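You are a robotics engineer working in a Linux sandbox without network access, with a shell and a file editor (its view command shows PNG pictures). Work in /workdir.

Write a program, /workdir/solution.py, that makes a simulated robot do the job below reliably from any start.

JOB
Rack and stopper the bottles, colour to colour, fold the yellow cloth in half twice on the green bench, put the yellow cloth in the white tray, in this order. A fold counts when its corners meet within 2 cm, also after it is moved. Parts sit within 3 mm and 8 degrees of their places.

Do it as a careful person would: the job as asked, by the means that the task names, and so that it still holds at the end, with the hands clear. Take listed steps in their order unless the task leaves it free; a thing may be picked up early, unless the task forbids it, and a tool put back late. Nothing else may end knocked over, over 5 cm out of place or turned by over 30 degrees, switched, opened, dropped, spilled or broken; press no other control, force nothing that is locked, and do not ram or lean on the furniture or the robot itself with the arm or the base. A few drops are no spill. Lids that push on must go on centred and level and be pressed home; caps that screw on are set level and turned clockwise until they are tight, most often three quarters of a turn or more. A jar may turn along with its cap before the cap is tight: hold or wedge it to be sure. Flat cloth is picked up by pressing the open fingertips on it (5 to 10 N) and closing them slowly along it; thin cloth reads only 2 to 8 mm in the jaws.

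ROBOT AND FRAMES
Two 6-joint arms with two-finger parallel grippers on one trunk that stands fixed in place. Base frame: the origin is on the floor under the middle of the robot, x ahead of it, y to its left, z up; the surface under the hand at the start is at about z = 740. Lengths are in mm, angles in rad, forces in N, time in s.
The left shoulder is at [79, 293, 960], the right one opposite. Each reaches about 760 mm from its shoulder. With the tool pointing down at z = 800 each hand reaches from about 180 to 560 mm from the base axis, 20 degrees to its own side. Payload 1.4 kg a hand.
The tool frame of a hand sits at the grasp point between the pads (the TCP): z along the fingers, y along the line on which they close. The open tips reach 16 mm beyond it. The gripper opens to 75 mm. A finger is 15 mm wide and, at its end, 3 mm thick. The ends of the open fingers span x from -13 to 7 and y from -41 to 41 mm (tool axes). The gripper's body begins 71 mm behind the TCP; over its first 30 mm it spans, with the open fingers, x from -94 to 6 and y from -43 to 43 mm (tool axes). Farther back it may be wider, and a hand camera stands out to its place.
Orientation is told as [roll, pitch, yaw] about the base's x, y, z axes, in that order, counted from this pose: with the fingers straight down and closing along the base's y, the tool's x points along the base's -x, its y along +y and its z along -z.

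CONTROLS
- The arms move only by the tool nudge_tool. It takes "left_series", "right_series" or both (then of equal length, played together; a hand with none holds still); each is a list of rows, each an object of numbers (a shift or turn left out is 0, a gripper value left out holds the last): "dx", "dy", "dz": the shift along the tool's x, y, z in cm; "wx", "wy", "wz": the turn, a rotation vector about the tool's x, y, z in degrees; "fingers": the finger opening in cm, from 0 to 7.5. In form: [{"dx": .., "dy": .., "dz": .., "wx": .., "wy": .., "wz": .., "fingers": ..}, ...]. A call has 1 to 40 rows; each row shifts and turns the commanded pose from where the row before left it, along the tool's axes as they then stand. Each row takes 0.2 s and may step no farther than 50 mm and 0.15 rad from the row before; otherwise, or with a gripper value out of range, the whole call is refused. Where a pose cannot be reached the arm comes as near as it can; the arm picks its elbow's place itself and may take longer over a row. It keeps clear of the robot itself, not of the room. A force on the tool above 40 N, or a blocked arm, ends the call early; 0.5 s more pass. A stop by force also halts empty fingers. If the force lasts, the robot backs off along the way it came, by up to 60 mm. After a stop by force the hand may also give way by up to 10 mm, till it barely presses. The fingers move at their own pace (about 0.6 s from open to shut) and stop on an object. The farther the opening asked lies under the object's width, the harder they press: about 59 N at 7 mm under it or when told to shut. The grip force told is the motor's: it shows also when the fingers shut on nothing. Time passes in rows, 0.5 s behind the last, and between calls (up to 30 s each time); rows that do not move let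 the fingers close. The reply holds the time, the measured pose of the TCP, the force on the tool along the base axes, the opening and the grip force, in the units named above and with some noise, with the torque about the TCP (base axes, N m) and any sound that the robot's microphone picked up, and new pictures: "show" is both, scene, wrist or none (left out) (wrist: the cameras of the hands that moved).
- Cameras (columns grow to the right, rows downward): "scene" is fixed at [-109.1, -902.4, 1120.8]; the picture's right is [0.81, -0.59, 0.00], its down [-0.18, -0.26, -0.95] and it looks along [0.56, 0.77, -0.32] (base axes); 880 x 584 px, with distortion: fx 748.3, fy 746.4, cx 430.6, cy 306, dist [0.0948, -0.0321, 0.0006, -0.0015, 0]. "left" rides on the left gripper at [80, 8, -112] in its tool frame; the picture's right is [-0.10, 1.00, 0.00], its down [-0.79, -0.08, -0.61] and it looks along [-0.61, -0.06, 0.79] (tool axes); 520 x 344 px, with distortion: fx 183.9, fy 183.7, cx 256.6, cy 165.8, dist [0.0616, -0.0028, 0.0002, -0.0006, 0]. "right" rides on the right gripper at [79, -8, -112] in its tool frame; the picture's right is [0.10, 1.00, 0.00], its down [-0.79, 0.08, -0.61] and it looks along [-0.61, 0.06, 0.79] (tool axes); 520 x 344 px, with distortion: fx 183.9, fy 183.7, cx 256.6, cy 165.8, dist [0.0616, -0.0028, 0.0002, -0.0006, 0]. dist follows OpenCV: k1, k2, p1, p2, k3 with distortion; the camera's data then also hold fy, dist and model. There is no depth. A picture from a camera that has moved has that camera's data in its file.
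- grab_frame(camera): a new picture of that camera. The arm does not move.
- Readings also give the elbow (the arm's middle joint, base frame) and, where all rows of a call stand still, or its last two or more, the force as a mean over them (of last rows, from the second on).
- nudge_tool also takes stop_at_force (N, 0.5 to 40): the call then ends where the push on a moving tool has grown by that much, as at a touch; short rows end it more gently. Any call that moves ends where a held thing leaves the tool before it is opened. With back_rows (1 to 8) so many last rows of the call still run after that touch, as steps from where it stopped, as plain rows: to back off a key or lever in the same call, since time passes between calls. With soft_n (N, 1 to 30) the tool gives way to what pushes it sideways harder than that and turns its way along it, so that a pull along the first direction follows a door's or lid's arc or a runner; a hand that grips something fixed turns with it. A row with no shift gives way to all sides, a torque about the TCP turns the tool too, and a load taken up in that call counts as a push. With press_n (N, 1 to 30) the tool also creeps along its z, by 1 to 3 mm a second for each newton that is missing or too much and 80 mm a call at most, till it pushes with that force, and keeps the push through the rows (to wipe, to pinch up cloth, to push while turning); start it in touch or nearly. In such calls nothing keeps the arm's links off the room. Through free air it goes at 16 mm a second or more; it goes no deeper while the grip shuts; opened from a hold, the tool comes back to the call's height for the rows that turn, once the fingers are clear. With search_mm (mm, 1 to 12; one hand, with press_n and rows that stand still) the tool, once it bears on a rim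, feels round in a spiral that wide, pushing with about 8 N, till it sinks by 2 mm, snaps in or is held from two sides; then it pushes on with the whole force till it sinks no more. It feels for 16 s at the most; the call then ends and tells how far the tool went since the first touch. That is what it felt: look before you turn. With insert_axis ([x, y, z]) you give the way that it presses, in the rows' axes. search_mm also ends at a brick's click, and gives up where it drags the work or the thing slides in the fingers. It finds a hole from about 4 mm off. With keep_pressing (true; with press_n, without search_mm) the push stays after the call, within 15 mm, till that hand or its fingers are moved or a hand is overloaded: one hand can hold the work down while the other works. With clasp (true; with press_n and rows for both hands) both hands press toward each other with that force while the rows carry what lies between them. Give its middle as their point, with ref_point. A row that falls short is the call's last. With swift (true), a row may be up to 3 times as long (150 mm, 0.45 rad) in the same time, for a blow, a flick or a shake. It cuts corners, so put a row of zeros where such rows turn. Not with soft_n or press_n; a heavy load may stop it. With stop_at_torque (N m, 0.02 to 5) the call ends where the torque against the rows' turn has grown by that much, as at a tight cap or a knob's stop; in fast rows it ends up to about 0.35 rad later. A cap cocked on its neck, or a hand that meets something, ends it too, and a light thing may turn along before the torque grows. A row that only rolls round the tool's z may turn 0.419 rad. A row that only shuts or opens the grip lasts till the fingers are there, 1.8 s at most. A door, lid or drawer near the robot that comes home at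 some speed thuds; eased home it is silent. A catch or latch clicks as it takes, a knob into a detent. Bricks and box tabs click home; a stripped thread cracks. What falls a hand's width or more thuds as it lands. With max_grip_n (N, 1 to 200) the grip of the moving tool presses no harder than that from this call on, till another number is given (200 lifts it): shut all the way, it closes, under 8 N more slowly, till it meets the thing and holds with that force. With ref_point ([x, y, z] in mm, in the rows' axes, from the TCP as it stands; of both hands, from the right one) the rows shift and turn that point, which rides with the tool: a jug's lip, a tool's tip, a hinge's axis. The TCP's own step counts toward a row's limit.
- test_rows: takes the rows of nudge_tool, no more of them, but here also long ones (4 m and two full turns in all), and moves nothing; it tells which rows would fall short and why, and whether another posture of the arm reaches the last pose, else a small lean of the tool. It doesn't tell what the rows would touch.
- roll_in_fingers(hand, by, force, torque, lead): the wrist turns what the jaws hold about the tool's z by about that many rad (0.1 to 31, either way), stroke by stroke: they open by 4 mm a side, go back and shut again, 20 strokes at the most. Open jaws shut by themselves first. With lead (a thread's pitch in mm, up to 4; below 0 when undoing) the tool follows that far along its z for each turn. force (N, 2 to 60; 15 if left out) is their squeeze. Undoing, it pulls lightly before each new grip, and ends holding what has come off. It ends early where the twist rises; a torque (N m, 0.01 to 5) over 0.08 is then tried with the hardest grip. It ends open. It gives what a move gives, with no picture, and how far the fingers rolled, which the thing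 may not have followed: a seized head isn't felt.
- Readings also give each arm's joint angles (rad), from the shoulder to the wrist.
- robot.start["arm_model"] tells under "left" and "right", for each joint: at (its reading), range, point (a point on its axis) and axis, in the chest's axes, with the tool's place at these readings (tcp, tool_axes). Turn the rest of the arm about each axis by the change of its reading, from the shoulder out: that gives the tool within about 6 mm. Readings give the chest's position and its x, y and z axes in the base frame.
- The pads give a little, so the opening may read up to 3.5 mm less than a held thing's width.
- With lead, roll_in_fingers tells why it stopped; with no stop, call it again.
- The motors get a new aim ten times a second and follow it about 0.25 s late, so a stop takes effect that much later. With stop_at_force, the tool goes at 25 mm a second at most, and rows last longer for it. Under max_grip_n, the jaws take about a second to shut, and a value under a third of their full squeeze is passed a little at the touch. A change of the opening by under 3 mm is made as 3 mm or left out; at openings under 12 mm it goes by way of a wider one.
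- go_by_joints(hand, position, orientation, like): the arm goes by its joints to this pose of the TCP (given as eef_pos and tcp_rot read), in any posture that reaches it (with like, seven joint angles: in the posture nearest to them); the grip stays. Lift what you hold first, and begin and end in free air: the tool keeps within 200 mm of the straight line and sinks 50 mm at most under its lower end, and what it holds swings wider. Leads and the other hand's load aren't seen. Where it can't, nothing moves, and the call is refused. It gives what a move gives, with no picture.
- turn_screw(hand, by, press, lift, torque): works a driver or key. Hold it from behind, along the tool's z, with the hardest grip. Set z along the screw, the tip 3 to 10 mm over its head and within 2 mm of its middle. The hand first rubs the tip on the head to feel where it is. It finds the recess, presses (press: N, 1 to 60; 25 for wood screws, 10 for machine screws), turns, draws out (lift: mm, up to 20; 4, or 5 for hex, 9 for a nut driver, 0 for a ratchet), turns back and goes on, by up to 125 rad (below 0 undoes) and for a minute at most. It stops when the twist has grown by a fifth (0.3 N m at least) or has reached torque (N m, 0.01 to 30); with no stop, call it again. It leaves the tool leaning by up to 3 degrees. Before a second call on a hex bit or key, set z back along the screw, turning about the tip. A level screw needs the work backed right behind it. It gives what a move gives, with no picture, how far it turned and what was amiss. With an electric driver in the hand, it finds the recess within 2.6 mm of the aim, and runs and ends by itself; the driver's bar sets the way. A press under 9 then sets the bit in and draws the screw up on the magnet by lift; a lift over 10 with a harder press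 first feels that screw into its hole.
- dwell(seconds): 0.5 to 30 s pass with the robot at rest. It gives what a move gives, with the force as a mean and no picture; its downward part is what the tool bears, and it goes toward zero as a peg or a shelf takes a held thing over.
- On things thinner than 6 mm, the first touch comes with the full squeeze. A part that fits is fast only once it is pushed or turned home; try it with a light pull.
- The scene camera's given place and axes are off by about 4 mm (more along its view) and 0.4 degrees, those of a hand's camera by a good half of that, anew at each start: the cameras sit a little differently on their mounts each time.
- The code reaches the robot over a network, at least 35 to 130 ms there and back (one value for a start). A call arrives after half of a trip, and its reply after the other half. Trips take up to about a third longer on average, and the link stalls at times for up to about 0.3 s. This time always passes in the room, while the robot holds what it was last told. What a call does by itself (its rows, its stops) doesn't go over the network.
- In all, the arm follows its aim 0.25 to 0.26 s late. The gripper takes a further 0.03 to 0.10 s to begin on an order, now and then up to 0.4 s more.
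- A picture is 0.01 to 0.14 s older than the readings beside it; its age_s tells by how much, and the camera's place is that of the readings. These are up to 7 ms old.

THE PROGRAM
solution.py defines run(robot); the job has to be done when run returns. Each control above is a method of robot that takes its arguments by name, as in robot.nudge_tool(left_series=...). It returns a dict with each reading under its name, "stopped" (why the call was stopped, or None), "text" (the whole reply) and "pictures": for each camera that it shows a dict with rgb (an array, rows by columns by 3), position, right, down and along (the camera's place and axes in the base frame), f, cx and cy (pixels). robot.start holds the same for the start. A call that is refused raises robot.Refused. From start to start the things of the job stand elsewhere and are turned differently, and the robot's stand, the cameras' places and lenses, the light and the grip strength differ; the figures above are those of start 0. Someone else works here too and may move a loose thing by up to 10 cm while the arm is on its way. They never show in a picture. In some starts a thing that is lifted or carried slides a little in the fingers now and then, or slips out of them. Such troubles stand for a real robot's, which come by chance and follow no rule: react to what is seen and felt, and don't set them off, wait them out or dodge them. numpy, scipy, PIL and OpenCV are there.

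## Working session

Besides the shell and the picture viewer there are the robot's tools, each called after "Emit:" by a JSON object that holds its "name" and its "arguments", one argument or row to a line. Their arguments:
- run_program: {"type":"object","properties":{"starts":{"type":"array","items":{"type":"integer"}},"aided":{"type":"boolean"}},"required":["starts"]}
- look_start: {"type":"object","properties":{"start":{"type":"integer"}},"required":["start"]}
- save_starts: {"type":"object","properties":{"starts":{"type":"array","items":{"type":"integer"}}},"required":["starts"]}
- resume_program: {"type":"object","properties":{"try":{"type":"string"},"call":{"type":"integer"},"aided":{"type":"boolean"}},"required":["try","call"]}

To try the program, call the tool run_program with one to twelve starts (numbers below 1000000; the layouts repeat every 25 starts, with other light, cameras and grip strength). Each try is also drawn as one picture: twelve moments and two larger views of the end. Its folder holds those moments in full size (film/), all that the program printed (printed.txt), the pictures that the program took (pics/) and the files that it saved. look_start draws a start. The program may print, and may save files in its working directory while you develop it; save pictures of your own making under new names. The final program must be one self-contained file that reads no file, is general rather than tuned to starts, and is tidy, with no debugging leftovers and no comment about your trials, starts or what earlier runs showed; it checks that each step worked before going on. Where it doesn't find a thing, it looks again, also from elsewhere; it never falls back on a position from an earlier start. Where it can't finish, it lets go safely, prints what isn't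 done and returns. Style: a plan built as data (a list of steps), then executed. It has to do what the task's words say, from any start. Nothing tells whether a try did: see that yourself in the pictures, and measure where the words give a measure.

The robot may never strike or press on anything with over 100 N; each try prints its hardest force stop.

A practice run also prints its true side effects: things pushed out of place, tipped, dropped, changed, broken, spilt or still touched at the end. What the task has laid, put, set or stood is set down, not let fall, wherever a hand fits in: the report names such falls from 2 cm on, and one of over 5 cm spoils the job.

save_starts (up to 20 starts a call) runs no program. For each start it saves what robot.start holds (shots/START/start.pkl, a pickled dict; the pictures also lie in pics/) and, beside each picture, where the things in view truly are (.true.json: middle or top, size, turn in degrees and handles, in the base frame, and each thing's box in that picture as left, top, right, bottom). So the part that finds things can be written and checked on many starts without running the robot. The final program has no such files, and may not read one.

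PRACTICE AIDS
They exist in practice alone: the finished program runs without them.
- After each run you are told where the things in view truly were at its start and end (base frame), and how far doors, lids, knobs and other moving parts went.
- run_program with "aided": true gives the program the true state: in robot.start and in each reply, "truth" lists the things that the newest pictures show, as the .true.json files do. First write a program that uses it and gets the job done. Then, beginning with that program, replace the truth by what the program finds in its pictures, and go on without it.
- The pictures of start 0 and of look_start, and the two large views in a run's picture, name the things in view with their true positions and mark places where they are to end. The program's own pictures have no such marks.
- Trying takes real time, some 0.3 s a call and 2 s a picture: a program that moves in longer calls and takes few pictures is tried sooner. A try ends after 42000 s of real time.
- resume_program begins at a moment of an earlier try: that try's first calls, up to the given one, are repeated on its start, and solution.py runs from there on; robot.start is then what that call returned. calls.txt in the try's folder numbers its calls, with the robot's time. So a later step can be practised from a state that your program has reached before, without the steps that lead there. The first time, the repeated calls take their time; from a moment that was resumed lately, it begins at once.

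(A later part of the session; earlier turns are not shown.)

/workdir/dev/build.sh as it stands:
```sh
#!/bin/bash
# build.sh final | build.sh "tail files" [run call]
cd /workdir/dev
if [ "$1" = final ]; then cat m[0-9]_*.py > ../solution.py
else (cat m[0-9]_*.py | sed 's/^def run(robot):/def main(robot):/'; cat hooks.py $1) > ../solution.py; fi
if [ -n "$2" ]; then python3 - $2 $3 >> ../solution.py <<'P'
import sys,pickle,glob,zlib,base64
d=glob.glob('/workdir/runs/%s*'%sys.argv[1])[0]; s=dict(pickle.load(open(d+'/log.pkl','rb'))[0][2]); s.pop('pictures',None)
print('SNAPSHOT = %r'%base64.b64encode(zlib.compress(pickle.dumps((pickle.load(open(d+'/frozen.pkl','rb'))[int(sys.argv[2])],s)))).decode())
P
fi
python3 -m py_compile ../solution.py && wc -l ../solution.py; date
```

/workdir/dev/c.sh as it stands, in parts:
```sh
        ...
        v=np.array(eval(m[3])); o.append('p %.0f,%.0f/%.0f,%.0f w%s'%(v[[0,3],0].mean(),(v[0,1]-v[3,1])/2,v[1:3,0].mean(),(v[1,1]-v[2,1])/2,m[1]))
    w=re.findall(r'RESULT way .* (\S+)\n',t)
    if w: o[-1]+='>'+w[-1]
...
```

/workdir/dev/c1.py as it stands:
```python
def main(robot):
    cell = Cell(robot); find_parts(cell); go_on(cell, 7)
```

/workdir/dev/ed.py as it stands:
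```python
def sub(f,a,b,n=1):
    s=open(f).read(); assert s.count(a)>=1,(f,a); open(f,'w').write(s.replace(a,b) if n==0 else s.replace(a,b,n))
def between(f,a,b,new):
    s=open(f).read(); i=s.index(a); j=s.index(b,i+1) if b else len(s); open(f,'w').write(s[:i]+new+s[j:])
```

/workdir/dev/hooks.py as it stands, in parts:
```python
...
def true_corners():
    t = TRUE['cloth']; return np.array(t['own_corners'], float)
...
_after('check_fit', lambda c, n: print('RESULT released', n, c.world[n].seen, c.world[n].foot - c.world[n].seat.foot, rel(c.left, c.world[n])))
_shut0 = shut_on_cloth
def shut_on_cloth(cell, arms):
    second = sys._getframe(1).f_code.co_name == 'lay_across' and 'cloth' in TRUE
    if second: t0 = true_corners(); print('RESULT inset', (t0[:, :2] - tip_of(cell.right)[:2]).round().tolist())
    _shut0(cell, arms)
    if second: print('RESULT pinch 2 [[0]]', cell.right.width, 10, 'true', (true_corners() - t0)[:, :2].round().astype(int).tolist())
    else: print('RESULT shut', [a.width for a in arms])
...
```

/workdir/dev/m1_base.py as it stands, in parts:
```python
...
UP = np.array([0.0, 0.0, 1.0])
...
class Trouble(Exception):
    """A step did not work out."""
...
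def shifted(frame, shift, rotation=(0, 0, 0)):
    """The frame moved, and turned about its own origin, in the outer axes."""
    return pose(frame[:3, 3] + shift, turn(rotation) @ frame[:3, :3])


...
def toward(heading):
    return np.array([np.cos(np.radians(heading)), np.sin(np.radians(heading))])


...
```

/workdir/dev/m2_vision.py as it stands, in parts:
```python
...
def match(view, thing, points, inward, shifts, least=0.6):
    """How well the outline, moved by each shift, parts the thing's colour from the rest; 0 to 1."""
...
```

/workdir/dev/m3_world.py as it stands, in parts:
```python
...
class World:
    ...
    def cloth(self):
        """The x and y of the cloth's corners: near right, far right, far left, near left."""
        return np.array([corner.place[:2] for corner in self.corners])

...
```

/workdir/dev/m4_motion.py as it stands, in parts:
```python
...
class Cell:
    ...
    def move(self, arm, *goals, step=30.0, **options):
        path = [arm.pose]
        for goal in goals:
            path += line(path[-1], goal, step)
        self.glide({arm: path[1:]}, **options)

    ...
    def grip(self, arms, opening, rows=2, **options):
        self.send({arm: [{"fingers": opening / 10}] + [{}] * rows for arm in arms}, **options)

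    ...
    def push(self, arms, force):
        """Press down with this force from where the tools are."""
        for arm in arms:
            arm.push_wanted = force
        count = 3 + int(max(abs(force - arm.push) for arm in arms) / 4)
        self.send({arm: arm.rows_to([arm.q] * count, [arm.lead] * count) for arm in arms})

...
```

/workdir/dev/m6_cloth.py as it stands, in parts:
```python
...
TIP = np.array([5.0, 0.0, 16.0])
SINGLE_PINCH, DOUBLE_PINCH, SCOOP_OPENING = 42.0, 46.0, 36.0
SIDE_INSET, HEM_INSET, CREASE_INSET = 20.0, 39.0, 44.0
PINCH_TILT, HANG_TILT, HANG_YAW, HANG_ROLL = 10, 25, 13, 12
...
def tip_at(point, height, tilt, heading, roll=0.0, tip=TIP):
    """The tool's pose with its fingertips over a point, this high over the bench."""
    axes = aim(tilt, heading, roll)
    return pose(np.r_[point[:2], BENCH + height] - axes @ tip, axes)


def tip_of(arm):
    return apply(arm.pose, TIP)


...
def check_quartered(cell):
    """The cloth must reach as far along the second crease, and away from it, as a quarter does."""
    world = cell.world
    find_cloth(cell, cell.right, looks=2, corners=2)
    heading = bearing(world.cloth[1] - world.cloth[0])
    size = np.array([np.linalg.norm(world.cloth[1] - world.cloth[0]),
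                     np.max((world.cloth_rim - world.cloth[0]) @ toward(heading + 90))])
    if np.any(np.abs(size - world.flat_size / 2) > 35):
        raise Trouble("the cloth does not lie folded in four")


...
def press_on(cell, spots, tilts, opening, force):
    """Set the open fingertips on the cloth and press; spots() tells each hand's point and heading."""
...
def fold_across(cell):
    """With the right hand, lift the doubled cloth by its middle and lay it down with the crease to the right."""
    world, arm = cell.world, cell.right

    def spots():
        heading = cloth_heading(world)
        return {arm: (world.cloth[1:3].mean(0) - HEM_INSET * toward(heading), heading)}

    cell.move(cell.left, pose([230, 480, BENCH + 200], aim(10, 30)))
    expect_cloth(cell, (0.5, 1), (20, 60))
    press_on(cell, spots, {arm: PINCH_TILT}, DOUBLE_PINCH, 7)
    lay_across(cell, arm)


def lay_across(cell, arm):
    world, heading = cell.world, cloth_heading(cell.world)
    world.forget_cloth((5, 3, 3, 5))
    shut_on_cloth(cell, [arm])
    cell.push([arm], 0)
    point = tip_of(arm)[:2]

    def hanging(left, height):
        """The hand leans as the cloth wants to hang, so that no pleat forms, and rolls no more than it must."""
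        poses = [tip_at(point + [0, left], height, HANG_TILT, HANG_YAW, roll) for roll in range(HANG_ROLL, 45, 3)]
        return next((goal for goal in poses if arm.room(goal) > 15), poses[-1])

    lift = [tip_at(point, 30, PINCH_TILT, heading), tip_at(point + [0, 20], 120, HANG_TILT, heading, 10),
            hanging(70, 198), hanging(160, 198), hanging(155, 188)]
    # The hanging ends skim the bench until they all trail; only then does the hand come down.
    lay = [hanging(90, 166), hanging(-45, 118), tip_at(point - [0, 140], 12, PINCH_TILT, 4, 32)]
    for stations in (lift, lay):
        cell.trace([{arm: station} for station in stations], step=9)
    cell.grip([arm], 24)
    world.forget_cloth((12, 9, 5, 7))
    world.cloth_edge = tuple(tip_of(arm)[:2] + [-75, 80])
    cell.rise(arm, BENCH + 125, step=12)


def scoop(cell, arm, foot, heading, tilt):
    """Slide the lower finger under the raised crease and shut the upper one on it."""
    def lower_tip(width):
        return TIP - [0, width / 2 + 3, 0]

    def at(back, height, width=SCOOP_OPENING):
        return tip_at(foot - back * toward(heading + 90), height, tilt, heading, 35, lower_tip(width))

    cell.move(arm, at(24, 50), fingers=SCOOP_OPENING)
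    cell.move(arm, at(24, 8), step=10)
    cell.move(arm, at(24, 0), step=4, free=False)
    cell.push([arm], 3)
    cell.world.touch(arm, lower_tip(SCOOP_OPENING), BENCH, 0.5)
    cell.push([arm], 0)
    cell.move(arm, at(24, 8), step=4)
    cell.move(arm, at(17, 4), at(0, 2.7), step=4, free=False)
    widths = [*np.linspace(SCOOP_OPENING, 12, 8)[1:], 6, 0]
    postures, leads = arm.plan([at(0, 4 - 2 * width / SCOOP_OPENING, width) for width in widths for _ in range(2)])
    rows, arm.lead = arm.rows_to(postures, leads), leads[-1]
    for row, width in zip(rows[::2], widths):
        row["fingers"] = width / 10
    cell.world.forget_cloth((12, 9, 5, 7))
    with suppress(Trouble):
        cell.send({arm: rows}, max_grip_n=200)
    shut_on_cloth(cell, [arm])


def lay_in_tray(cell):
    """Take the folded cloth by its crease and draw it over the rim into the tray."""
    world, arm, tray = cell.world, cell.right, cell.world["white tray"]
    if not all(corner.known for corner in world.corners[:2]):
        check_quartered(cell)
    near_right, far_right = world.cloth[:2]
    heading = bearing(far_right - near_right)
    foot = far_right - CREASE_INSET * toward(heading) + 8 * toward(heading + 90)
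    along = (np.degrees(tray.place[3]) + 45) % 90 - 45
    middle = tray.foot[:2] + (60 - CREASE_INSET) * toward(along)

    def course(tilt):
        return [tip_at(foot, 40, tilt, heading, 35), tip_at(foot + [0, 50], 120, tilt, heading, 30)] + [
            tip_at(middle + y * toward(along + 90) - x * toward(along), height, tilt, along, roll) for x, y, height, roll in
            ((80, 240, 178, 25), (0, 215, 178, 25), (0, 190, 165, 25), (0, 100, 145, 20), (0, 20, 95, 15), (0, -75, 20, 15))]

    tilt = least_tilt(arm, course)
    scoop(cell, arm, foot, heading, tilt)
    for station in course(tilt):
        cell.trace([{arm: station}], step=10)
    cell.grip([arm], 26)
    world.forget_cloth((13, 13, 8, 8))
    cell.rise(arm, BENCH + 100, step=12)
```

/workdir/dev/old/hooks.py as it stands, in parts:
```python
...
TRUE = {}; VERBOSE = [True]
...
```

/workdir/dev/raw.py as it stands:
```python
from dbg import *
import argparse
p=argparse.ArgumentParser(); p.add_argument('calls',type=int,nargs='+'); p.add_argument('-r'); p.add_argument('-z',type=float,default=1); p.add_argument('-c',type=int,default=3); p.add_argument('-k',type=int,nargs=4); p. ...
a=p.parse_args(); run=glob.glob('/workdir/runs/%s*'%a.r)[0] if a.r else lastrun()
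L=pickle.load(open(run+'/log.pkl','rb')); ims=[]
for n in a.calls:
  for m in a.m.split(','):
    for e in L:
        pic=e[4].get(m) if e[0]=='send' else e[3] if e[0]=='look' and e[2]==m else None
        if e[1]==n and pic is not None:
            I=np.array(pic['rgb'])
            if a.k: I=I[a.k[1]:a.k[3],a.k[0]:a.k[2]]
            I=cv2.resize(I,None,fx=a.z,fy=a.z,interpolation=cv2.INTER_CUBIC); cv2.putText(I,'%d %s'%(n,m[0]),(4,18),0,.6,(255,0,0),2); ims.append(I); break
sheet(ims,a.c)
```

```bash
cd /workdir/dev; grep -v "CLOTH\|^$\|   seen" ../runs/109_start3/printed.txt | tail -11 | cut -c1-200; grep -l "held thing left" ../runs/{089,098}*/printed.txt; grep -h "STOPPED" ../runs/{089,098}*/printed.txt | cut -c1-110 | head
```

```text
#79 139s move_both<press_on:1461<fold_across:1851 R[ 349.3 -108.8  760. ] t10 w55.6 F[2. 1. 6.] 
#80 140s push<press_on:1462<fold_across:1851 R[ 349.1 -109.3  759.8] t10 w55.6 F[ 2.  1. 10.] 
#81 141s look_both<press_on:1465<fold_across:1851 R[ 349.5 -109.3  759.3] t10 w55.6 F[ 1.  2. 10.] 
#82 142s push<press_on:1470<fold_across:1851 R[ 349.2 -109.   759.5] t10 w55.6 F[ 1.  1. 10.] 
TROUBLE stopped in row 1 (right hand): the held thing left the tool; the commanded pose is now the measured one
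#83 144s grip<fold_across:1855<attempt:1673 R[ 348.9 -107.9  760. ] t10 w30.9 F[-2. -0.  1.] STOPPED stopped in row 1 (right hand): the held thing left the tool; the commanded pose is now the measured
Trying to fold the cloth in half again: stopped in row 1 (right hand): the held thing left the tool; the commanded pose is now the measured one.
#84 146s grip<let_go:1666<attempt:1679 R[ 349.2 -108.6  760.3] t10 w52.9 F[0. 0. 0.] 
#85 149s move<rise:1014<let_go:1667 R[ 350.1 -109.2  910.1] t10 w53.0 F[ 3.  1. -2.] 
RESULT VAR {'pre': 76} 53.0 [[-1,-337,0],[1,-333,3],[3,-7,1]] FAR 337
real time 61
../runs/098_start2/printed.txt
../runs/098_start3/printed.txt
../runs/098_start5/printed.txt
#134 282s scoop_variant R[ 392.6 -210.4  767.7] t38 w10.6 F[-1.  2. -0.] STOPPED stopped in row 14 (right hand
#110 227s scoop_variant R[ 392.9 -255.   768.1] t38 w6.5 F[-0.  0. -0.] STOPPED stopped in row 16 (right hand)
#165 343s scoop_variant R[ 391.2 -103.   763.8] t39 w7.0 F[0. 1. 0.] STOPPED stopped in row 16 (right hand): t
#187 393s scoop_variant R[ 401.9 -120.   763.8] t39 w5.6 F[0. 0. 0.] STOPPED stopped in row 16 (right hand): t
```

```bash
cd /workdir/dev; python3 - <<'E'
import pickle,numpy as np,glob,re
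np.set_printoptions(precision=0,suppress=True,linewidth=200)
for d in sorted(glob.glob('/workdir/runs/098*')):
    F=pickle.load(open(d+'/frozen.pkl','rb')); t=open(d+'/printed.txt').read(); o=[]
    for m in re.finditer(r'#(\d+) [^\n]*\n[^\n#]*\n?(?:[^\n#]*\n)?RESULT quarter',t):
        n=int(m[1]); f=F.get(n+1,F[n]); e=f['extra']; c=[]
        for k in ('near right','far right'):
            th=[v for kk,v in f['things'].items() if k in kk][0]; c.append(f['state'][th['index']][:2] if 'index' in th else None)
        o.append((n,e[2]))
    print(d[-7:],list(F[n]['things'].values())[-1].keys() if d.endswith('t0') else '',[x[0] for x in o])
E
python3 raw.py 109 111 -r 098_start7 -m right -c 2
```

```text
_start0 dict_keys(['kind', 'colour', 'name', 'known', 'seen', 'held', 'seat', 'guest', 'sightings', 'rest']) [80, 102, 125, 147, 169, 191]
_start1  [81, 104, 126, 148]
start10  [82, 110, 132, 154, 177, 199]
start11  [82, 104, 126, 149, 171, 193]
_start2  [82, 104, 126, 148, 170, 192]
_start3  [80, 102, 130, 152, 174, 197]
_start4  [80, 102, 124, 146, 177, 199]
_start5  [82, 112, 134, 157, 179, 201]
_start6  [88, 110, 133, 155, 177, 199]
_start7  [111]
_start8  [94, 116, 138, 160, 182, 204]
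_start9  [94, 116, 138, 168, 196, 218]
```

View /workdir/pics/a.png

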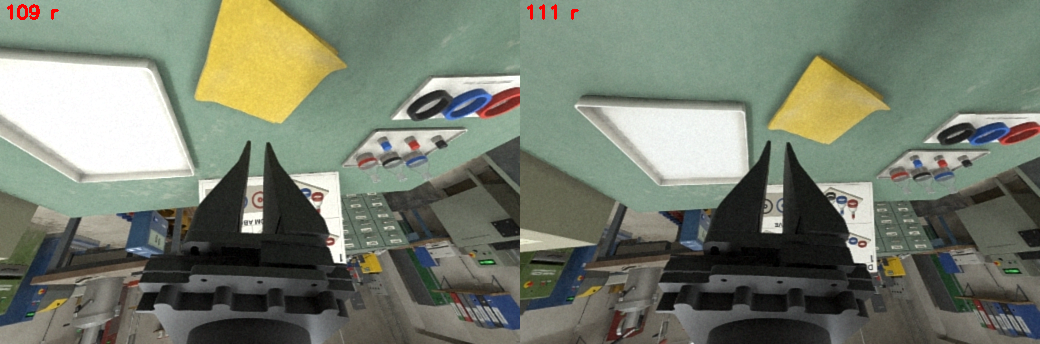

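```bash
cd /workdir/dev; python3 - <<'E'
import pickle,numpy as np,glob,re
for d in sorted(glob.glob('/workdir/runs/098*')+glob.glob('/workdir/runs/089*')):
    F=pickle.load(open(d+'/frozen.pkl','rb')); L=open(d+'/printed.txt').read().split('\n'); o=[]
    for i,l in enumerate(L):
        if l.startswith('RESULT quarter'):
            seen=[x for x in L[i-4:i] if x.startswith('   seen')]; n=[int(re.match(r'#(\d+)',x)[1]) for x in L[i-4:i] if x.startswith('#')][-1]
            c=re.findall(r'\[([-\d ]+)\]',seen[-1].split('corr')[0])
            if len(c)<2 or n+1 not in F: continue
            a,b=[np.array(x.split(),float)[:2] for x in c[:2]]; rim=F[n+1]['extra'][2]; u=(b-a)/np.linalg.norm(b-a); v=np.array([-u[1],u[0]])
            o.append('%s:%.0f,%.0f/%.0f'%(l.split('FAR ')[1],np.linalg.norm(b-a),np.percentile((rim-a)@v,90),((rim-a)@v).max()))
    print(d[-7:],' '.join(o[:6]))
E
```

```text
start25 15:161,176/183
start26 10:158,178/186
start27 8:158,177/190
start28 9:155,178/186
start30 179:285,93/106 179:288,87/102
start31 9:160,181/198
start32 15:159,180/187
start33 48:161,176/189
start34 12:161,178/198
start35 10:159,178/188
start37 48:160,177/192
start39 10:159,176/185
_start0 14:157,177/183 13:161,177/182 19:155,176/181 18:161,174/179 21:158,175/178 17:158,176/181
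_start1 13:158,178/195 17:155,176/183 12:160,173/182
start10 11:160,178/186 8:159,174/185 25:147,171/190 29:146,172/180 23:155,171/176 30:136,173/185
start11 37:161,177/179 46:148,177/179 36:153,174/178 36:149,175/179 47:151,180/190 37:149,176/180
_start2 11:158,177/185 16:157,177/182 18:156,176/181 21:158,175/182 23:159,176/180 19:163,175/181
_start3 8:162,177/187 10:160,176/185 21:154,173/185 38:155,175/183 38:154,173/187 38:158,174/190
_start4 11:159,177/184 14:160,175/183 20:156,176/181 19:158,177/184 23:159,177/183 22:158,176/187
_start5 14:154,180/190 20:151,180/189 21:154,179/187 22:156,179/186 24:169,175/188 28:152,182/189
_start6 8:160,179/189 10:160,177/185 24:157,186/194 20:155,186/191 17:156,185/192 24:144,178/187
_start7 
_start8 13:157,177/183 17:157,177/184 22:155,177/181 24:160,180/194 22:153,175/184 19:153,174/183
_start9 10:157,178/191 18:154,178/183 19:158,178/185 22:164,179/188 46:162,183/200 53:168,180/199
```

```bash
cd /workdir/dev; python3 - <<'E'
from ed import *
f='m6_cloth.py'
sub(f,'SINGLE_PINCH, DOUBLE_PINCH, SCOOP_OPENING = 42.0, 46.0, 36.0','SINGLE_PINCH, DOUBLE_PINCH, SCOOP_OPENING = 42.0, (56.0, 39.0, 27.0), 36.0\nTWO_LAYERS = 2.6')
sub(f,'''    press_on(cell, spots, {arm: PINCH_TILT}, DOUBLE_PINCH, 7)
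    lay_across(cell, arm)
''','''    press_on(cell, spots, {arm: PINCH_TILT}, DOUBLE_PINCH[0], 7)
    raise_ridge(cell, arm)
    lay_across(cell, arm)


def raise_ridge(cell, arm):
    """Draw both layers up into a low ridge from a wide opening, then press again close beside it."""
    pressed = arm.pose
    with suppress(Trouble):
        cell.grip([arm], DOUBLE_PINCH[1], rows=1, max_grip_n=200)
    cell.push([arm], 0)
    cell.move(arm, shifted(pressed, UP * 7), step=4, free=False)
    cell.grip([arm], DOUBLE_PINCH[2], rows=1)
    cell.move(arm, pressed, step=4, free=False)
    cell.push([arm], 7)
''')
sub(f,'''    shut_on_cloth(cell, [arm])
    cell.push([arm], 0)
    point = tip_of(arm)[:2]
''','''    shut_on_cloth(cell, [arm])
    if arm.width < TWO_LAYERS:
        with suppress(Trouble):
            cell.grip([arm], SINGLE_PINCH)
        raise Trouble("the fingers got hold of the upper layer only")
    cell.push([arm], 0)
    point = tip_of(arm)[:2]
''')
sub(f,"np.max((world.cloth_rim - world.cloth[0]) @ toward(heading + 90))])","np.percentile((world.cloth_rim - world.cloth[0]) @ toward(heading + 90), 85)])")
sub(f,"def scoop(cell, arm, foot, heading, tilt):","def scoop(cell, arm, foot, heading):")
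sub(f,"height, tilt, heading, 35, lower_tip(width))","height, 15, heading, 45, lower_tip(width))")
sub(f,"scoop(cell, arm, foot, heading, tilt)","scoop(cell, arm, foot, heading)")
sub(f,"+ 8 * toward(heading + 90)","+ 11 * toward(heading + 90)")
sub(f,"at(24, 50)","at(27, 50)"); sub(f,"at(24, 8)","at(27, 8)",0); sub(f,"at(24, 0)","at(27, 0)"); sub(f,"at(17, 4)","at(20, 4)")
sub(f,"tip_at(foot, 40, tilt, heading, 35)","tip_at(foot, 40, tilt, heading, 40)")
sub('hooks.py',"_shut0 = shut_on_cloth\n","""_ridge0 = raise_ridge
def raise_ridge(cell, arm):
    if 'cloth' in TRUE: TRUE['flat'] = true_corners(); print('RESULT inset', (TRUE['flat'][:, :2] - tip_of(arm)[:2]).round().tolist())
    z = tip_of(arm); _ridge0(cell, arm)
    if 'cloth' in TRUE: print('RESULT stage', arm.width, tip_of(arm) - z, (true_corners() - TRUE['flat'])[:, :2].round().astype(int).tolist())
_shut0 = shut_on_cloth
""")
sub('hooks.py',"    if second: t0 = true_corners(); print('RESULT inset', (t0[:, :2] - tip_of(cell.right)[:2]).round().tolist())\n","    if second: t0 = TRUE.get('flat', true_corners())\n")
sub('c.sh',"    w=re.findall(r'RESULT way","    o+=['s%s'%m[1] for m in re.finditer(r'RESULT scoop (\\S+)',t)]\n    w=re.findall(r'RESULT way")
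E
./build.sh c1.py
```

```text
1864 ../solution.py
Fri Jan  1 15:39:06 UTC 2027
```

Emit:
{"name": "run_program", "arguments": {
  "starts": [50,51,52,53,54,55,56,57,58,59,60,61],
  "aided": true
}}

```text
start 50: the program ran to its end; ended at 235 s after 124 calls; force stops 0; side effects: none; picture: runs/111_start50/film.png
truly, at the start (base frame, mm): bottle rack middle [440.0, 160.0, 753.0], turned -90.0 degrees; red density bottle middle [638.0, 95.0, 783.0], turned -90.0 degrees; red stopper middle [569.0, 167.0, 765.0], turned -90.0 degrees; blue density bottle middle [639.0, 239.0, 783.0], turned -90.0 degrees; blue stopper middle [568.0, 95.0, 765.0], turned -90.0 degrees; black density bottle middle [639.0, 167.0, 783.0], turned -90.0 degrees; black stopper middle [569.0, 239.0, 765.0], turned -90.0 degrees; yellow cloth middle [514.0, -160.0, 741.0], its own corners [[367.0, -326.0, 741.0], [664.0, -329.0, 742.0], [662.0, 10.0, 741.0], [364.0, 6.0, 746.0]], 100% lying open; green bench top [520.0, -160.0, 740.0], turned -90.0 degrees; cloth tray top [510.0, -490.0, 744.0], turned -90.0 degrees
truly, at the end (base frame, mm): bottle rack middle [440.0, 160.0, 753.0], turned -90.0 degrees; red density bottle middle [638.0, 95.0, 783.0], turned -90.0 degrees; red stopper middle [569.0, 167.0, 765.0], turned -90.0 degrees; blue density bottle middle [639.0, 239.0, 783.0], turned -90.0 degrees; blue stopper middle [568.0, 95.0, 765.0], turned -90.0 degrees; black density bottle middle [639.0, 167.0, 783.0], turned -90.0 degrees; black stopper middle [569.0, 239.0, 765.0], turned -90.0 degrees; yellow cloth middle [512.0, -492.0, 749.0], its own corners [[595.0, -431.0, 746.0], [599.0, -436.0, 745.0], [604.0, -432.0, 749.0], [600.0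, -431.0, 747.0]], 27% lying open; green bench top [520.0, -160.0, 740.0], turned -90.0 degrees; cloth tray top [510.0, -490.0, 744.0], turned -90.0 degrees; white tray middle [510.0, -490.0, 752.0], turned -90.0 degrees

start 51: the program ran to its end; ended at 220 s after 114 calls; force stops 0; side effects: none; picture: runs/111_start51/film.png
truly, at the start (base frame, mm): bottle rack middle [440.0, 310.0, 753.0], turned -90.0 degrees; red density bottle middle [626.0, 237.0, 783.0], turned -90.0 degrees; red stopper middle [556.0, 309.0, 765.0], turned -90.0 degrees; blue density bottle middle [626.0, 381.0, 783.0], turned -90.0 degrees; blue stopper middle [556.0, 237.0, 765.0], turned -90.0 degrees; black density bottle middle [626.0, 309.0, 783.0], turned -90.0 degrees; black stopper middle [556.0, 381.0, 765.0], turned -90.0 degrees; yellow cloth middle [514.0, -10.0, 741.0], its own corners [[367.0, -176.0, 741.0], [664.0, -179.0, 742.0], [662.0, 160.0, 741.0], [364.0, 156.0, 746.0]], 100% lying open; green bench top [520.0, -10.0, 740.0], turned -90.0 degrees; cloth tray top [510.0, -340.0, 744.0], turned -90.0 degrees; bottle tray middle [596.0, 309.0, 748.0], turned -90.0 degrees; white tray middle [510.0, -340.0, 752.0], turned -90.0 degrees
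truly, at the end (base frame, mm): bottle rack middle [440.0, 310.0, 753.0], turned -90.0 degrees; red density bottle middle [626.0, 237.0, 783.0], turned -90.0 degrees; red stopper middle [556.0, 309.0, 765.0], turned -90.0 degrees; black density bottle middle [626.0, 309.0, 783.0], turned -90.0 degrees; black stopper middle [556.0, 381.0, 765.0], turned -90.0 degrees; yellow cloth middle [495.0, -340.0, 750.0], its own corners [[569.0, -265.0, 746.0], [586.0, -285.0, 745.0], [575.0, -270.0, 748.0], [577.0, -272.0, 745.0]], 27% lying open; green bench top [520.0, -10.0, 740.0], turned -90.0 degrees; cloth tray top [510.0, -340.0, 744.0], turned -90.0 degrees; white tray middle [510.0, -340.0, 752.0], turned -90.0 degrees; bottle tray middle [596.0, 309.0, 748.0], turned -90.0 degrees

start 52: the program ran to its end; ended at 209 s after 106 calls; force stops 0; side effects: none; picture: runs/111_start52/film.png
truly, at the start (base frame, mm): bottle rack middle [440.0, 260.0, 753.0], turned -90.0 degrees; red density bottle middle [637.0, 177.0, 783.0], turned -90.0 degrees; red stopper middle [568.0, 249.0, 765.0], turned -90.0 degrees; blue density bottle middle [638.0, 321.0, 783.0], turned -90.0 degrees; blue stopper middle [567.0, 177.0, 765.0], turned -90.0 degrees; black density bottle middle [638.0, 249.0, 783.0], turned -90.0 degrees; black stopper middle [568.0, 321.0, 765.0], turned -90.0 degrees; yellow cloth middle [514.0, -60.0, 741.0], its own corners [[367.0, -226.0, 741.0], [664.0, -229.0, 742.0], [662.0, 110.0, 741.0], [364.0, 106.0, 746.0]], 100% lying open; green bench top [520.0, -60.0, 740.0], turned -90.0 degrees; cloth tray top [510.0, -390.0, 744.0], turned -90.0 degrees; bottle tray middle [608.0, 249.0, 748.0], turned -90.0 degrees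; white tray middle [510.0, -390.0, 752.0], turned -90.0 degrees
truly, at the end (base frame, mm): bottle rack middle [440.0, 260.0, 753.0], turned -90.0 degrees; red density bottle middle [637.0, 177.0, 783.0], turned -90.0 degrees; red stopper middle [568.0, 249.0, 765.0], turned -90.0 degrees; blue density bottle middle [638.0, 321.0, 783.0], turned -90.0 degrees; blue stopper middle [567.0, 177.0, 765.0], turned -90.0 degrees; black density bottle middle [638.0, 249.0, 783.0], turned -90.0 degrees; black stopper middle [568.0, 321.0, 765.0], turned -90.0 degrees; yellow cloth middle [504.0, -392.0, 752.0], its own corners [[585.0, -329.0, 745.0], [568.0, -326.0, 745.0], [591.0, -325.0, 745.0], [574.0, -321.0, 747.0]], 26% lying open; green bench top [520.0, -60.0, 740.0], turned -90.0 degrees; cloth tray top [510.0, -390.0, 744.0], turned -90.0 degrees; white tray middle [510.0, -390.0, 752.0], turned -90.0 degrees
truly, parts that move: chest of test sheets this monday drawer slides from 0 (shut) to 260 (open) mm: 0 at the start, 0 to 0 on the way, 0 at the end; chest of test sheets this tuesday drawer slides from 0 (shut) to 260 (open) mm: 0 at the start, 0 to 0 on the way, 0 at the end

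start 53: the program ran to its end; ended at 208 s after 108 calls; force stops 0; side effects: none; picture: runs/111_start53/film.png
truly, at the start (base frame, mm): bottle rack middle [440.0, 210.0, 753.0], turned -90.0 degrees; red density bottle middle [641.0, 131.0, 783.0], turned -86.0 degrees; red stopper middle [566.0, 198.0, 765.0], turned -86.0 degrees; blue density bottle middle [631.0, 275.0, 783.0], turned -86.0 degrees; blue stopper middle [571.0, 126.0, 765.0], turned -86.0 degrees; black density bottle middle [636.0, 203.0, 783.0], turned -86.0 degrees; black stopper middle [561.0, 270.0, 765.0], turned -86.0 degrees; yellow cloth middle [514.0, -110.0, 741.0], its own corners [[367.0, -276.0, 741.0], [664.0, -279.0, 742.0], [662.0, 60.0, 741.0], [364.0, 56.0, 746.0]], 100% lying open; green bench top [520.0, -110.0, 740.0], turned -90.0 degrees; cloth tray top [510.0, -440.0, 744.0], turned -90.0 degrees; bottle tray middle [606.0, 201.0, 748.0], turned -86.0 degrees; white tray middle [510.0, -440.0, 752.0], turned -90.0 degrees
truly, at the end (base frame, mm): bottle rack middle [440.0, 210.0, 753.0], turned -90.0 degrees; red density bottle middle [641.0, 131.0, 783.0], turned -86.0 degrees; red stopper middle [566.0, 198.0, 765.0], turned -86.0 degrees; blue density bottle middle [631.0, 275.0, 783.0], turned -86.0 degrees; blue stopper middle [571.0, 126.0, 765.0], turned -86.0 degrees; black density bottle middle [636.0, 203.0, 783.0], turned -86.0 degrees; black stopper middle [561.0, 270.0, 765.0], turned -86.0 degrees; yellow cloth middle [504.0, -443.0, 748.0], its own corners [[579.0, -374.0, 746.0], [583.0, -380.0, 745.0], [595.0, -382.0, 746.0], [591.0, -378.0, 745.0]], 27% lying open; green bench top [520.0, -110.0, 740.0], turned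 -90.0 degrees; cloth tray top [510.0, -440.0, 744.0], turned -90.0 degrees; white tray middle [510.0, -440.0, 752.0], turned -90.0 degrees
truly, parts that move: chest of test sheets this monday drawer slides from 0 (shut) to 260 (open) mm: 0 at the start, 0 to 0 on the way, 0 at the end

start 54: the program ran to its end; ended at 224 s after 116 calls; force stops 0; side effects: none; picture: runs/111_start54/film.png
truly, at the start (base frame, mm): bottle rack middle [440.0, 260.0, 753.0], turned -90.0 degrees; red density bottle middle [624.0, 176.0, 783.0], turned -89.0 degrees; red stopper middle [553.0, 247.0, 765.0], turned -89.0 degrees; blue density bottle middle [622.0, 320.0, 783.0], turned -89.0 degrees; blue stopper middle [554.0, 175.0, 765.0], turned -89.0 degrees; black density bottle middle [623.0, 248.0, 783.0], turned -89.0 degrees; black stopper middle [552.0, 319.0, 765.0], turned -89.0 degrees; yellow cloth middle [514.0, -60.0, 741.0], its own corners [[367.0, -226.0, 741.0], [664.0, -229.0, 742.0], [662.0, 110.0, 741.0], [364.0, 106.0, 746.0]], 100% lying open; green bench top [520.0, -60.0, 740.0], turned -90.0 degrees; cloth tray top [510.0, -390.0, 744.0], turned -90.0 degrees
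truly, at the end (base frame, mm): bottle rack middle [440.0, 260.0, 753.0], turned -90.0 degrees; red density bottle middle [624.0, 176.0, 783.0], turned -89.0 degrees; red stopper middle [553.0, 247.0, 765.0], turned -89.0 degrees; blue density bottle middle [622.0, 320.0, 783.0], turned -89.0 degrees; blue stopper middle [554.0, 175.0, 765.0], turned -89.0 degrees; black density bottle middle [623.0, 248.0, 783.0], turned -89.0 degrees; black stopper middle [552.0, 319.0, 765.0], turned -89.0 degrees; yellow cloth middle [508.0, -397.0, 749.0], its own corners [[597.0, -335.0, 747.0], [597.0, -342.0, 745.0], [592.0, -331.0, 749.0], [591.0, -332.0, 747.0]], 27% lying open; green bench top [520.0, -60.0, 740.0], turned -90.0 degrees; cloth tray top [510.0, -390.0, 744.0], turned -90.0 degrees; white tray middle [510.0, -390.0, 752.0], turned -90.0 degrees

start 55: the program ran to its end; ended at 237 s after 124 calls; force stops 0; side effects: none; picture: runs/111_start55/film.png
truly, at the start (base frame, mm): bottle rack middle [440.0, 360.0, 753.0], turned -90.0 degrees; red density bottle middle [620.0, 288.0, 783.0], turned -90.0 degrees; red stopper middle [550.0, 360.0, 765.0], turned -90.0 degrees; blue density bottle middle [620.0, 432.0, 783.0], turned -90.0 degrees; blue stopper middle [550.0, 288.0, 765.0], turned -90.0 degrees; black density bottle middle [620.0, 360.0, 783.0], turned -90.0 degrees; black stopper middle [550.0, 432.0, 765.0], turned -90.0 degrees; yellow cloth middle [514.0, 40.0, 741.0], its own corners [[367.0, -126.0, 741.0], [664.0, -129.0, 742.0], [662.0, 210.0, 741.0], [364.0, 206.0, 746.0]], 100% lying open; green bench top [520.0, 40.0, 740.0], turned -90.0 degrees; cloth tray top [510.0, -290.0, 744.0], turned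 -90.0 degrees; bottle tray middle [590.0, 360.0, 748.0], turned -90.0 degrees; white tray middle [510.0, -290.0, 752.0], turned -90.0 degrees
truly, at the end (base frame, mm): bottle rack middle [440.0, 360.0, 753.0], turned -90.0 degrees; red density bottle middle [620.0, 288.0, 783.0], turned -90.0 degrees; red stopper middle [550.0, 360.0, 765.0], turned -90.0 degrees; blue density bottle middle [620.0, 432.0, 783.0], turned -90.0 degrees; blue stopper middle [550.0, 288.0, 765.0], turned -90.0 degrees; black density bottle middle [620.0, 360.0, 783.0], turned -90.0 degrees; black stopper middle [550.0, 432.0, 765.0], turned -90.0 degrees; yellow cloth middle [501.0, -299.0, 748.0], its own corners [[584.0, -232.0, 746.0], [585.0, -236.0, 745.0], [582.0, -229.0, 749.0], [581.0, -231.0, 748.0]], 27% lying open; green bench top [520.0, 40.0, 740.0], turned -90.0 degrees; cloth tray top [510.0, -290.0, 744.0], turned -90.0 degrees; white tray middle [510.0, -290.0, 752.0], turned -90.0 degrees; bottle tray middle [590.0, 360.0, 748.0], turned -90.0 degrees; density bottle leaflet middle [784.0, -31.0, 873.0], turned -89.0 degrees
truly, parts that move: chest of test sheets this monday drawer slides from 0 (shut) to 260 (open) mm: 0 at the start, 0 to 0 on the way, 0 at the end

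start 56: the program ran to its end; ended at 214 s after 110 calls; force stops 0; side effects: none; picture: runs/111_start56/film.png
truly, at the start (base frame, mm): bottle rack middle [440.0, 310.0, 753.0], turned -90.0 degrees; red density bottle middle [626.0, 231.0, 783.0], turned -89.0 degrees; red stopper middle [555.0, 303.0, 765.0], turned -89.0 degrees; blue density bottle middle [624.0, 375.0, 783.0], turned -89.0 degrees; blue stopper middle [556.0, 231.0, 765.0], turned -89.0 degrees; black density bottle middle [625.0, 303.0, 783.0], turned -89.0 degrees; black stopper middle [554.0, 375.0, 765.0], turned -89.0 degrees; yellow cloth middle [514.0, -10.0, 741.0], its own corners [[367.0, -176.0, 741.0], [664.0, -179.0, 742.0], [662.0, 160.0, 741.0], [364.0, 156.0, 746.0]], 100% lying open; green bench top [520.0, -10.0, 740.0], turned -90.0 degrees; cloth tray top [510.0, -340.0, 744.0], turned -90.0 degrees
truly, at the end (base frame, mm): bottle rack middle [440.0, 310.0, 753.0], turned -90.0 degrees; red density bottle middle [626.0, 231.0, 783.0], turned -89.0 degrees; black density bottle middle [625.0, 303.0, 783.0], turned -89.0 degrees; yellow cloth middle [512.0, -350.0, 754.0], its own corners [[577.0, -275.0, 745.0], [561.0, -273.0, 745.0], [593.0, -287.0, 745.0], [578.0, -276.0, 746.0]], 24% lying open; green bench top [520.0, -10.0, 740.0], turned -90.0 degrees; cloth tray top [510.0, -340.0, 744.0], turned -90.0 degrees; white tray middle [510.0, -340.0, 752.0], turned -90.0 degrees; bottle tray middle [595.0, 303.0, 748.0], turned -89.0 degrees

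start 57: the program ran to its end; ended at 233 s after 115 calls; force stops 0; side effects: none; picture: runs/111_start57/film.png
truly, at the start (base frame, mm): bottle rack middle [440.0, 360.0, 753.0], turned -90.0 degrees; red density bottle middle [622.0, 281.0, 783.0], turned -92.0 degrees; red stopper middle [554.0, 355.0, 765.0], turned -92.0 degrees; blue density bottle middle [626.0, 425.0, 783.0], turned -92.0 degrees; blue stopper middle [552.0, 284.0, 765.0], turned -92.0 degrees; black density bottle middle [624.0, 353.0, 783.0], turned -92.0 degrees; black stopper middle [556.0, 427.0, 765.0], turned -92.0 degrees; yellow cloth middle [514.0, 40.0, 741.0], its own corners [[367.0, -126.0, 741.0], [664.0, -129.0, 742.0], [662.0, 210.0, 741.0], [364.0, 206.0, 746.0]], 100% lying open; green bench top [520.0, 40.0, 740.0], turned -90.0 degrees; cloth tray top [510.0, -290.0, 744.0], turned -90.0 degrees; bottle tray middle [594.0, 354.0, 748.0], turned -92.0 degrees; white tray middle [510.0, -290.0, 752.0], turned -90.0 degrees
truly, at the end (base frame, mm): bottle rack middle [440.0, 360.0, 753.0], turned -90.0 degrees; red density bottle middle [622.0, 281.0, 783.0], turned -92.0 degrees; red stopper middle [554.0, 355.0, 765.0], turned -92.0 degrees; blue density bottle middle [626.0, 425.0, 783.0], turned -92.0 degrees; blue stopper middle [552.0, 284.0, 765.0], turned -92.0 degrees; black density bottle middle [624.0, 353.0, 783.0], turned -92.0 degrees; black stopper middle [556.0, 427.0, 765.0], turned -92.0 degrees; yellow cloth middle [504.0, -302.0, 753.0], its own corners [[572.0, -228.0, 747.0], [568.0, -233.0, 745.0], [583.0, -237.0, 749.0], [575.0, -232.0, 747.0]], 24% lying open; green bench top [520.0, 40.0, 740.0], turned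 -90.0 degrees; cloth tray top [510.0, -290.0, 744.0], turned -90.0 degrees; white tray middle [510.0, -290.0, 752.0], turned -90.0 degrees; bottle tray middle [594.0, 354.0, 748.0], turned -92.0 degrees

start 58: the program ran to its end; ended at 220 s after 114 calls; force stops 0; side effects: none; picture: runs/111_start58/film.png
truly, at the start (base frame, mm): bottle rack middle [440.0, 210.0, 753.0], turned -90.0 degrees; red density bottle middle [632.0, 119.0, 783.0], turned -90.0 degrees; red stopper middle [562.0, 191.0, 765.0], turned -90.0 degrees; blue density bottle middle [631.0, 263.0, 783.0], turned -90.0 degrees; blue stopper middle [562.0, 119.0, 765.0], turned -90.0 degrees; black density bottle middle [632.0, 191.0, 783.0], turned -90.0 degrees; black stopper middle [561.0, 263.0, 765.0], turned -90.0 degrees; yellow cloth middle [514.0, -110.0, 741.0], its own corners [[367.0, -276.0, 741.0], [664.0, -279.0, 742.0], [662.0, 60.0, 741.0], [364.0, 56.0, 746.0]], 100% lying open; green bench top [520.0, -110.0, 740.0], turned -90.0 degrees; cloth tray top [510.0, -440.0, 744.0], turned -90.0 degrees
truly, at the end (base frame, mm): bottle rack middle [440.0, 210.0, 753.0], turned -90.0 degrees; red density bottle middle [632.0, 119.0, 783.0], turned -90.0 degrees; red stopper middle [562.0, 191.0, 765.0], turned -90.0 degrees; blue density bottle middle [631.0, 263.0, 783.0], turned -90.0 degrees; blue stopper middle [562.0, 119.0, 765.0], turned -90.0 degrees; black density bottle middle [632.0, 191.0, 783.0], turned -90.0 degrees; yellow cloth middle [504.0, -443.0, 748.0], its own corners [[589.0, -378.0, 747.0], [590.0, -380.0, 745.0], [583.0, -372.0, 749.0], [582.0, -376.0, 748.0]], 27% lying open; green bench top [520.0, -110.0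, 740.0], turned -90.0 degrees; cloth tray top [510.0, -440.0, 744.0], turned -90.0 degrees; white tray middle [510.0, -440.0, 752.0], turned -90.0 degrees
truly, parts that move: chest of test sheets this monday drawer slides from 0 (shut) to 260 (open) mm: 0 at the start, 0 to 0 on the way, 0 at the end

start 59: the program ran to its end; ended at 231 s after 122 calls; force stops 0; side effects: none; picture: runs/111_start59/film.png
truly, at the start (base frame, mm): bottle rack middle [440.0, 310.0, 753.0], turned -90.0 degrees; red density bottle middle [639.0, 221.0, 783.0], turned -87.0 degrees; red stopper middle [565.0, 289.0, 765.0], turned -87.0 degrees; blue density bottle middle [631.0, 365.0, 783.0], turned -87.0 degrees; blue stopper middle [569.0, 217.0, 765.0], turned -87.0 degrees; black density bottle middle [635.0, 293.0, 783.0], turned -87.0 degrees; black stopper middle [561.0, 361.0, 765.0], turned -87.0 degrees; yellow cloth middle [514.0, -10.0, 741.0], its own corners [[367.0, -176.0, 741.0], [664.0, -179.0, 742.0], [662.0, 160.0, 741.0], [364.0, 156.0, 746.0]], 100% lying open; green bench top [520.0, -10.0, 740.0], turned -90.0 degrees; cloth tray top [510.0, -340.0, 744.0], turned -90.0 degrees
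truly, at the end (base frame, mm): bottle rack middle [440.0, 310.0, 753.0], turned -90.0 degrees; red density bottle middle [639.0, 221.0, 783.0], turned -87.0 degrees; red stopper middle [565.0, 289.0, 765.0], turned -87.0 degrees; blue density bottle middle [631.0, 365.0, 783.0], turned -87.0 degrees; blue stopper middle [569.0, 217.0, 765.0], turned -87.0 degrees; black density bottle middle [635.0, 293.0, 783.0], turned -87.0 degrees; black stopper middle [561.0, 361.0, 765.0], turned -87.0 degrees; yellow cloth middle [507.0, -349.0, 753.0], its own corners [[566.0, -272.0, 747.0], [565.0, -273.0, 745.0], [590.0, -291.0, 745.0], [578.0, -279.0, 745.0]], 23% lying open; green bench top [520.0, -10.0, 740.0], turned -90.0 degrees; cloth tray top [510.0, -340.0, 744.0], turned -90.0 degrees; white tray middle [510.0, -340.0, 752.0], turned -90.0 degrees
truly, parts that move: chest of test sheets this monday drawer slides from 0 (shut) to 260 (open) mm: 0 at the start, 0 to 0 on the way, 0 at the end; chest of test sheets this tuesday drawer slides from 0 (shut) to 260 (open) mm: 0 at the start, 0 to 0 on the way, 0 at the end

start 60: the program ran to its end; ended at 235 s after 122 calls; force stops 0; side effects: none; picture: runs/111_start60/film.png
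truly, at the start (base frame, mm): bottle rack middle [440.0, 260.0, 753.0], turned -90.0 degrees; red density bottle middle [639.0, 187.0, 783.0], turned -89.0 degrees; red stopper middle [567.0, 257.0, 765.0], turned -89.0 degrees; blue density bottle middle [635.0, 331.0, 783.0], turned -89.0 degrees; blue stopper middle [569.0, 185.0, 765.0], turned -89.0 degrees; black density bottle middle [637.0, 259.0, 783.0], turned -89.0 degrees; black stopper middle [565.0, 329.0, 765.0], turned -89.0 degrees; yellow cloth middle [514.0, -60.0, 741.0], its own corners [[367.0, -226.0, 741.0], [664.0, -229.0, 742.0], [662.0, 110.0, 741.0], [364.0, 106.0, 746.0]], 100% lying open; green bench top [520.0, -60.0, 740.0], turned -90.0 degrees; cloth tray top [510.0, -390.0, 744.0], turned -90.0 degrees
truly, at the end (base frame, mm): bottle rack middle [440.0, 260.0, 753.0], turned -90.0 degrees; red density bottle middle [639.0, 187.0, 783.0], turned -89.0 degrees; red stopper middle [567.0, 257.0, 765.0], turned -89.0 degrees; blue density bottle middle [635.0, 331.0, 783.0], turned -89.0 degrees; blue stopper middle [569.0, 185.0, 765.0], turned -89.0 degrees; black density bottle middle [637.0, 259.0, 783.0], turned -89.0 degrees; black stopper middle [565.0, 329.0, 765.0], turned -89.0 degrees; yellow cloth middle [498.0, -390.0, 753.0], its own corners [[589.0, -328.0, 745.0], [606.0, -366.0, 745.0], [579.0, -330.0, 747.0], [511.0, -302.0, 748.0]], 27% lying open; green bench top [520.0, -60.0, 740.0], turned -90.0 degrees; cloth tray top [510.0, -390.0, 744.0], turned -90.0 degrees; white tray middle [510.0, -390.0, 752.0], turned -90.0 degrees
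truly, parts that move: chest of test sheets this monday drawer slides from 0 (shut) to 260 (open) mm: 0 at the start, 0 to 0 on the way, 0 at the end

start 61: the program ran to its end; ended at 205 s after 108 calls; force stops 0; side effects: none; picture: runs/111_start61/film.png
truly, at the start (base frame, mm): bottle rack middle [440.0, 260.0, 753.0], turned -90.0 degrees; red density bottle middle [630.0, 167.0, 783.0], turned -89.0 degrees; red stopper middle [559.0, 238.0, 765.0], turned -89.0 degrees; blue density bottle middle [627.0, 311.0, 783.0], turned -89.0 degrees; blue stopper middle [560.0, 166.0, 765.0], turned -89.0 degrees; black density bottle middle [629.0, 239.0, 783.0], turned -89.0 degrees; black stopper middle [557.0, 310.0, 765.0], turned -89.0 degrees; yellow cloth middle [514.0, -60.0, 741.0], its own corners [[367.0, -226.0, 741.0], [664.0, -229.0, 742.0], [662.0, 110.0, 741.0], [364.0, 106.0, 746.0]], 100% lying open; green bench top [520.0, -60.0, 740.0], turned -90.0 degrees; cloth tray top [510.0, -390.0, 744.0], turned -90.0 degrees
truly, at the end (base frame, mm): bottle rack middle [440.0, 260.0, 753.0], turned -90.0 degrees; red density bottle middle [630.0, 167.0, 783.0], turned -89.0 degrees; red stopper middle [559.0, 238.0, 765.0], turned -89.0 degrees; blue density bottle middle [627.0, 311.0, 783.0], turned -89.0 degrees; blue stopper middle [560.0, 166.0, 765.0], turned -89.0 degrees; black density bottle middle [629.0, 239.0, 783.0], turned -89.0 degrees; black stopper middle [557.0, 310.0, 765.0], turned -89.0 degrees; yellow cloth middle [499.0, -390.0, 749.0], its own corners [[581.0, -326.0, 746.0], [587.0, -336.0, 745.0], [593.0, -333.0, 748.0], [588.0, -330.0, 747.0]], 27% lying open; green bench top [520.0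, -60.0, 740.0], turned -90.0 degrees; cloth tray top [510.0, -390.0, 744.0], turned -90.0 degrees; white tray middle [510.0, -390.0, 752.0], turned -90.0 degrees
```

```bash
cd /workdir/dev; ./c.sh 111; grep -h "RESULT stage" ../runs/111*/printed.txt | tr -s ' ' | cut -c13-
```

```text
111/50 |  | f1 R7,-2 L5,-1 | in34,2 | p 11,20/11,22 w3.9 | s3.7 | Q 18 [-9,1],[4,-11],[1,5] h-12 | E 10 [-5,0],[-1,-5],[4,-1]
111/51 |  | f1 R5,-3 L3,0 | in34,1 | p 12,22/12,23 w3.2 | s2.5 | Q 38 [-4,2],[13,-32],[1,1] h-20 | E 26 [-8,7],[9,-13],[-2,2]
111/52 |  | f1 R6,-3 L6,-1 | in34,2 | p 10,20/10,22 w4.3 | s3.5 | Q 11 [0,-3],[5,-7],[2,3] h-18 | E 23 [11,-8],[-6,-5],[17,-4]
111/53 |  | f1 R8,-1 L2,1 | in36,2 | p 10,21/10,22 w4.1 | s6.4 | Q 13 [-9,1],[1,-7],[2,3] h-13 | E 18 [-12,4],[-8,-2],[4,-4]
111/54 |  | f1 R5,-3 L1,0 | in39,4 | p 8,20/9,22 w3.0 | s3.2 | Q 22 [8,-14],[12,-19],[1,0] h-16 | E 13 [6,-3],[6,-10],[1,1]
111/55 |  | f1 R3,-3 L2,0 | in36,4 | p 10,22/11,24 w3.5 | s3.6 | Q 14 [2,-5],[6,-10],[1,2] h-19 | E 9 [3,-1],[4,-5],[1,2]
111/56 |  | f1 R9,-1 L2,1 | in34,4 | p 11,21/10,22 w3.2 | s3.6 | Q 10 [-3,-2],[3,-7],[1,1] h-18 | E 35 [-1,1],[-17,3],[15,-11]
111/57 |  | f1 R6,-2 L3,0 | in35,4 | p 12,22/13,24 w3.4 | s3.4 | Q 11 [0,-4],[6,-8],[1,1] h-18 | E 16 [-3,4],[-7,-1],[8,-5]
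111/58 |  | f1 R5,-1 L3,0 | in35,1 | p 10,22/10,22 w3.1 | s3.4 | Q 17 [3,-8],[6,-12],[2,4] h-18 | E 11 [7,-2],[8,-4],[1,4]
111/59 |  | f1 R6,-3 L3,0 | in36,3 | p 10,21/10,22 w3.0 | s3.0 | Q 9 [-6,4],[0,0],[2,2] h-18 | E 31 [-12,7],[-13,6],[12,-12]
111/60 |  | f1 R5,-2 L2,0 | in34,0 | p 12,21/12,22 w3.1 | s2.3 | Q 79 [45,-15],[63,-47],[29,-5] h-14 | E 115 [78,-26],[95,-64],[68,-28]
111/61 |  | f1 R4,-3 L3,0 | in39,4 | p 26,30/25,30 w3.5 | s6.6 | Q 12 [0,-6],[3,-10],[4,1] h-21 | E 14 [-7,4],[-1,-6],[5,-3]
 27.1 [0.4 0.1 0.2] [[5, 11], [6, 12], [5, -9], [5, -9]]
 27.2 [1. 0.1 0.3] [[6, 12], [6, 12], [5, -10], [5, -9]]
 27.7 [-0.4 -0.2 0.3] [[6, 11], [5, 12], [5, -12], [5, -12]]
 27.4 [-0.4 -1.4 0. ] [[6, 11], [5, 11], [5, -11], [5, -11]]
 27.2 [-0.5 -0.2 0.2] [[5, 10], [5, 11], [6, -13], [5, -12]]
 27.4 [0.6 1.3 0.3] [[6, 11], [6, 12], [6, -13], [5, -12]]
 27.2 [-0.1 -1.4 0. ] [[6, 12], [5, 12], [6, -13], [6, -12]]
 27.2 [-1.9 -1.8 0.3] [[6, 11], [7, 12], [9, -14], [9, -14]]
 26.9 [ 0.2 -0. -0.1] [[5, 11], [5, 11], [5, -12], [5, -12]]
 27.1 [ 0.1 -0.4 0.3] [[5, 10], [5, 12], [5, -12], [5, -12]]
 26.5 [1. 1.3 0. ] [[6, 11], [6, 12], [8, -13], [7, -12]]
 26.9 [-2.9 -2.7 0. ] [[4, 9], [4, 9], [8, -16], [9, -16]]
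```

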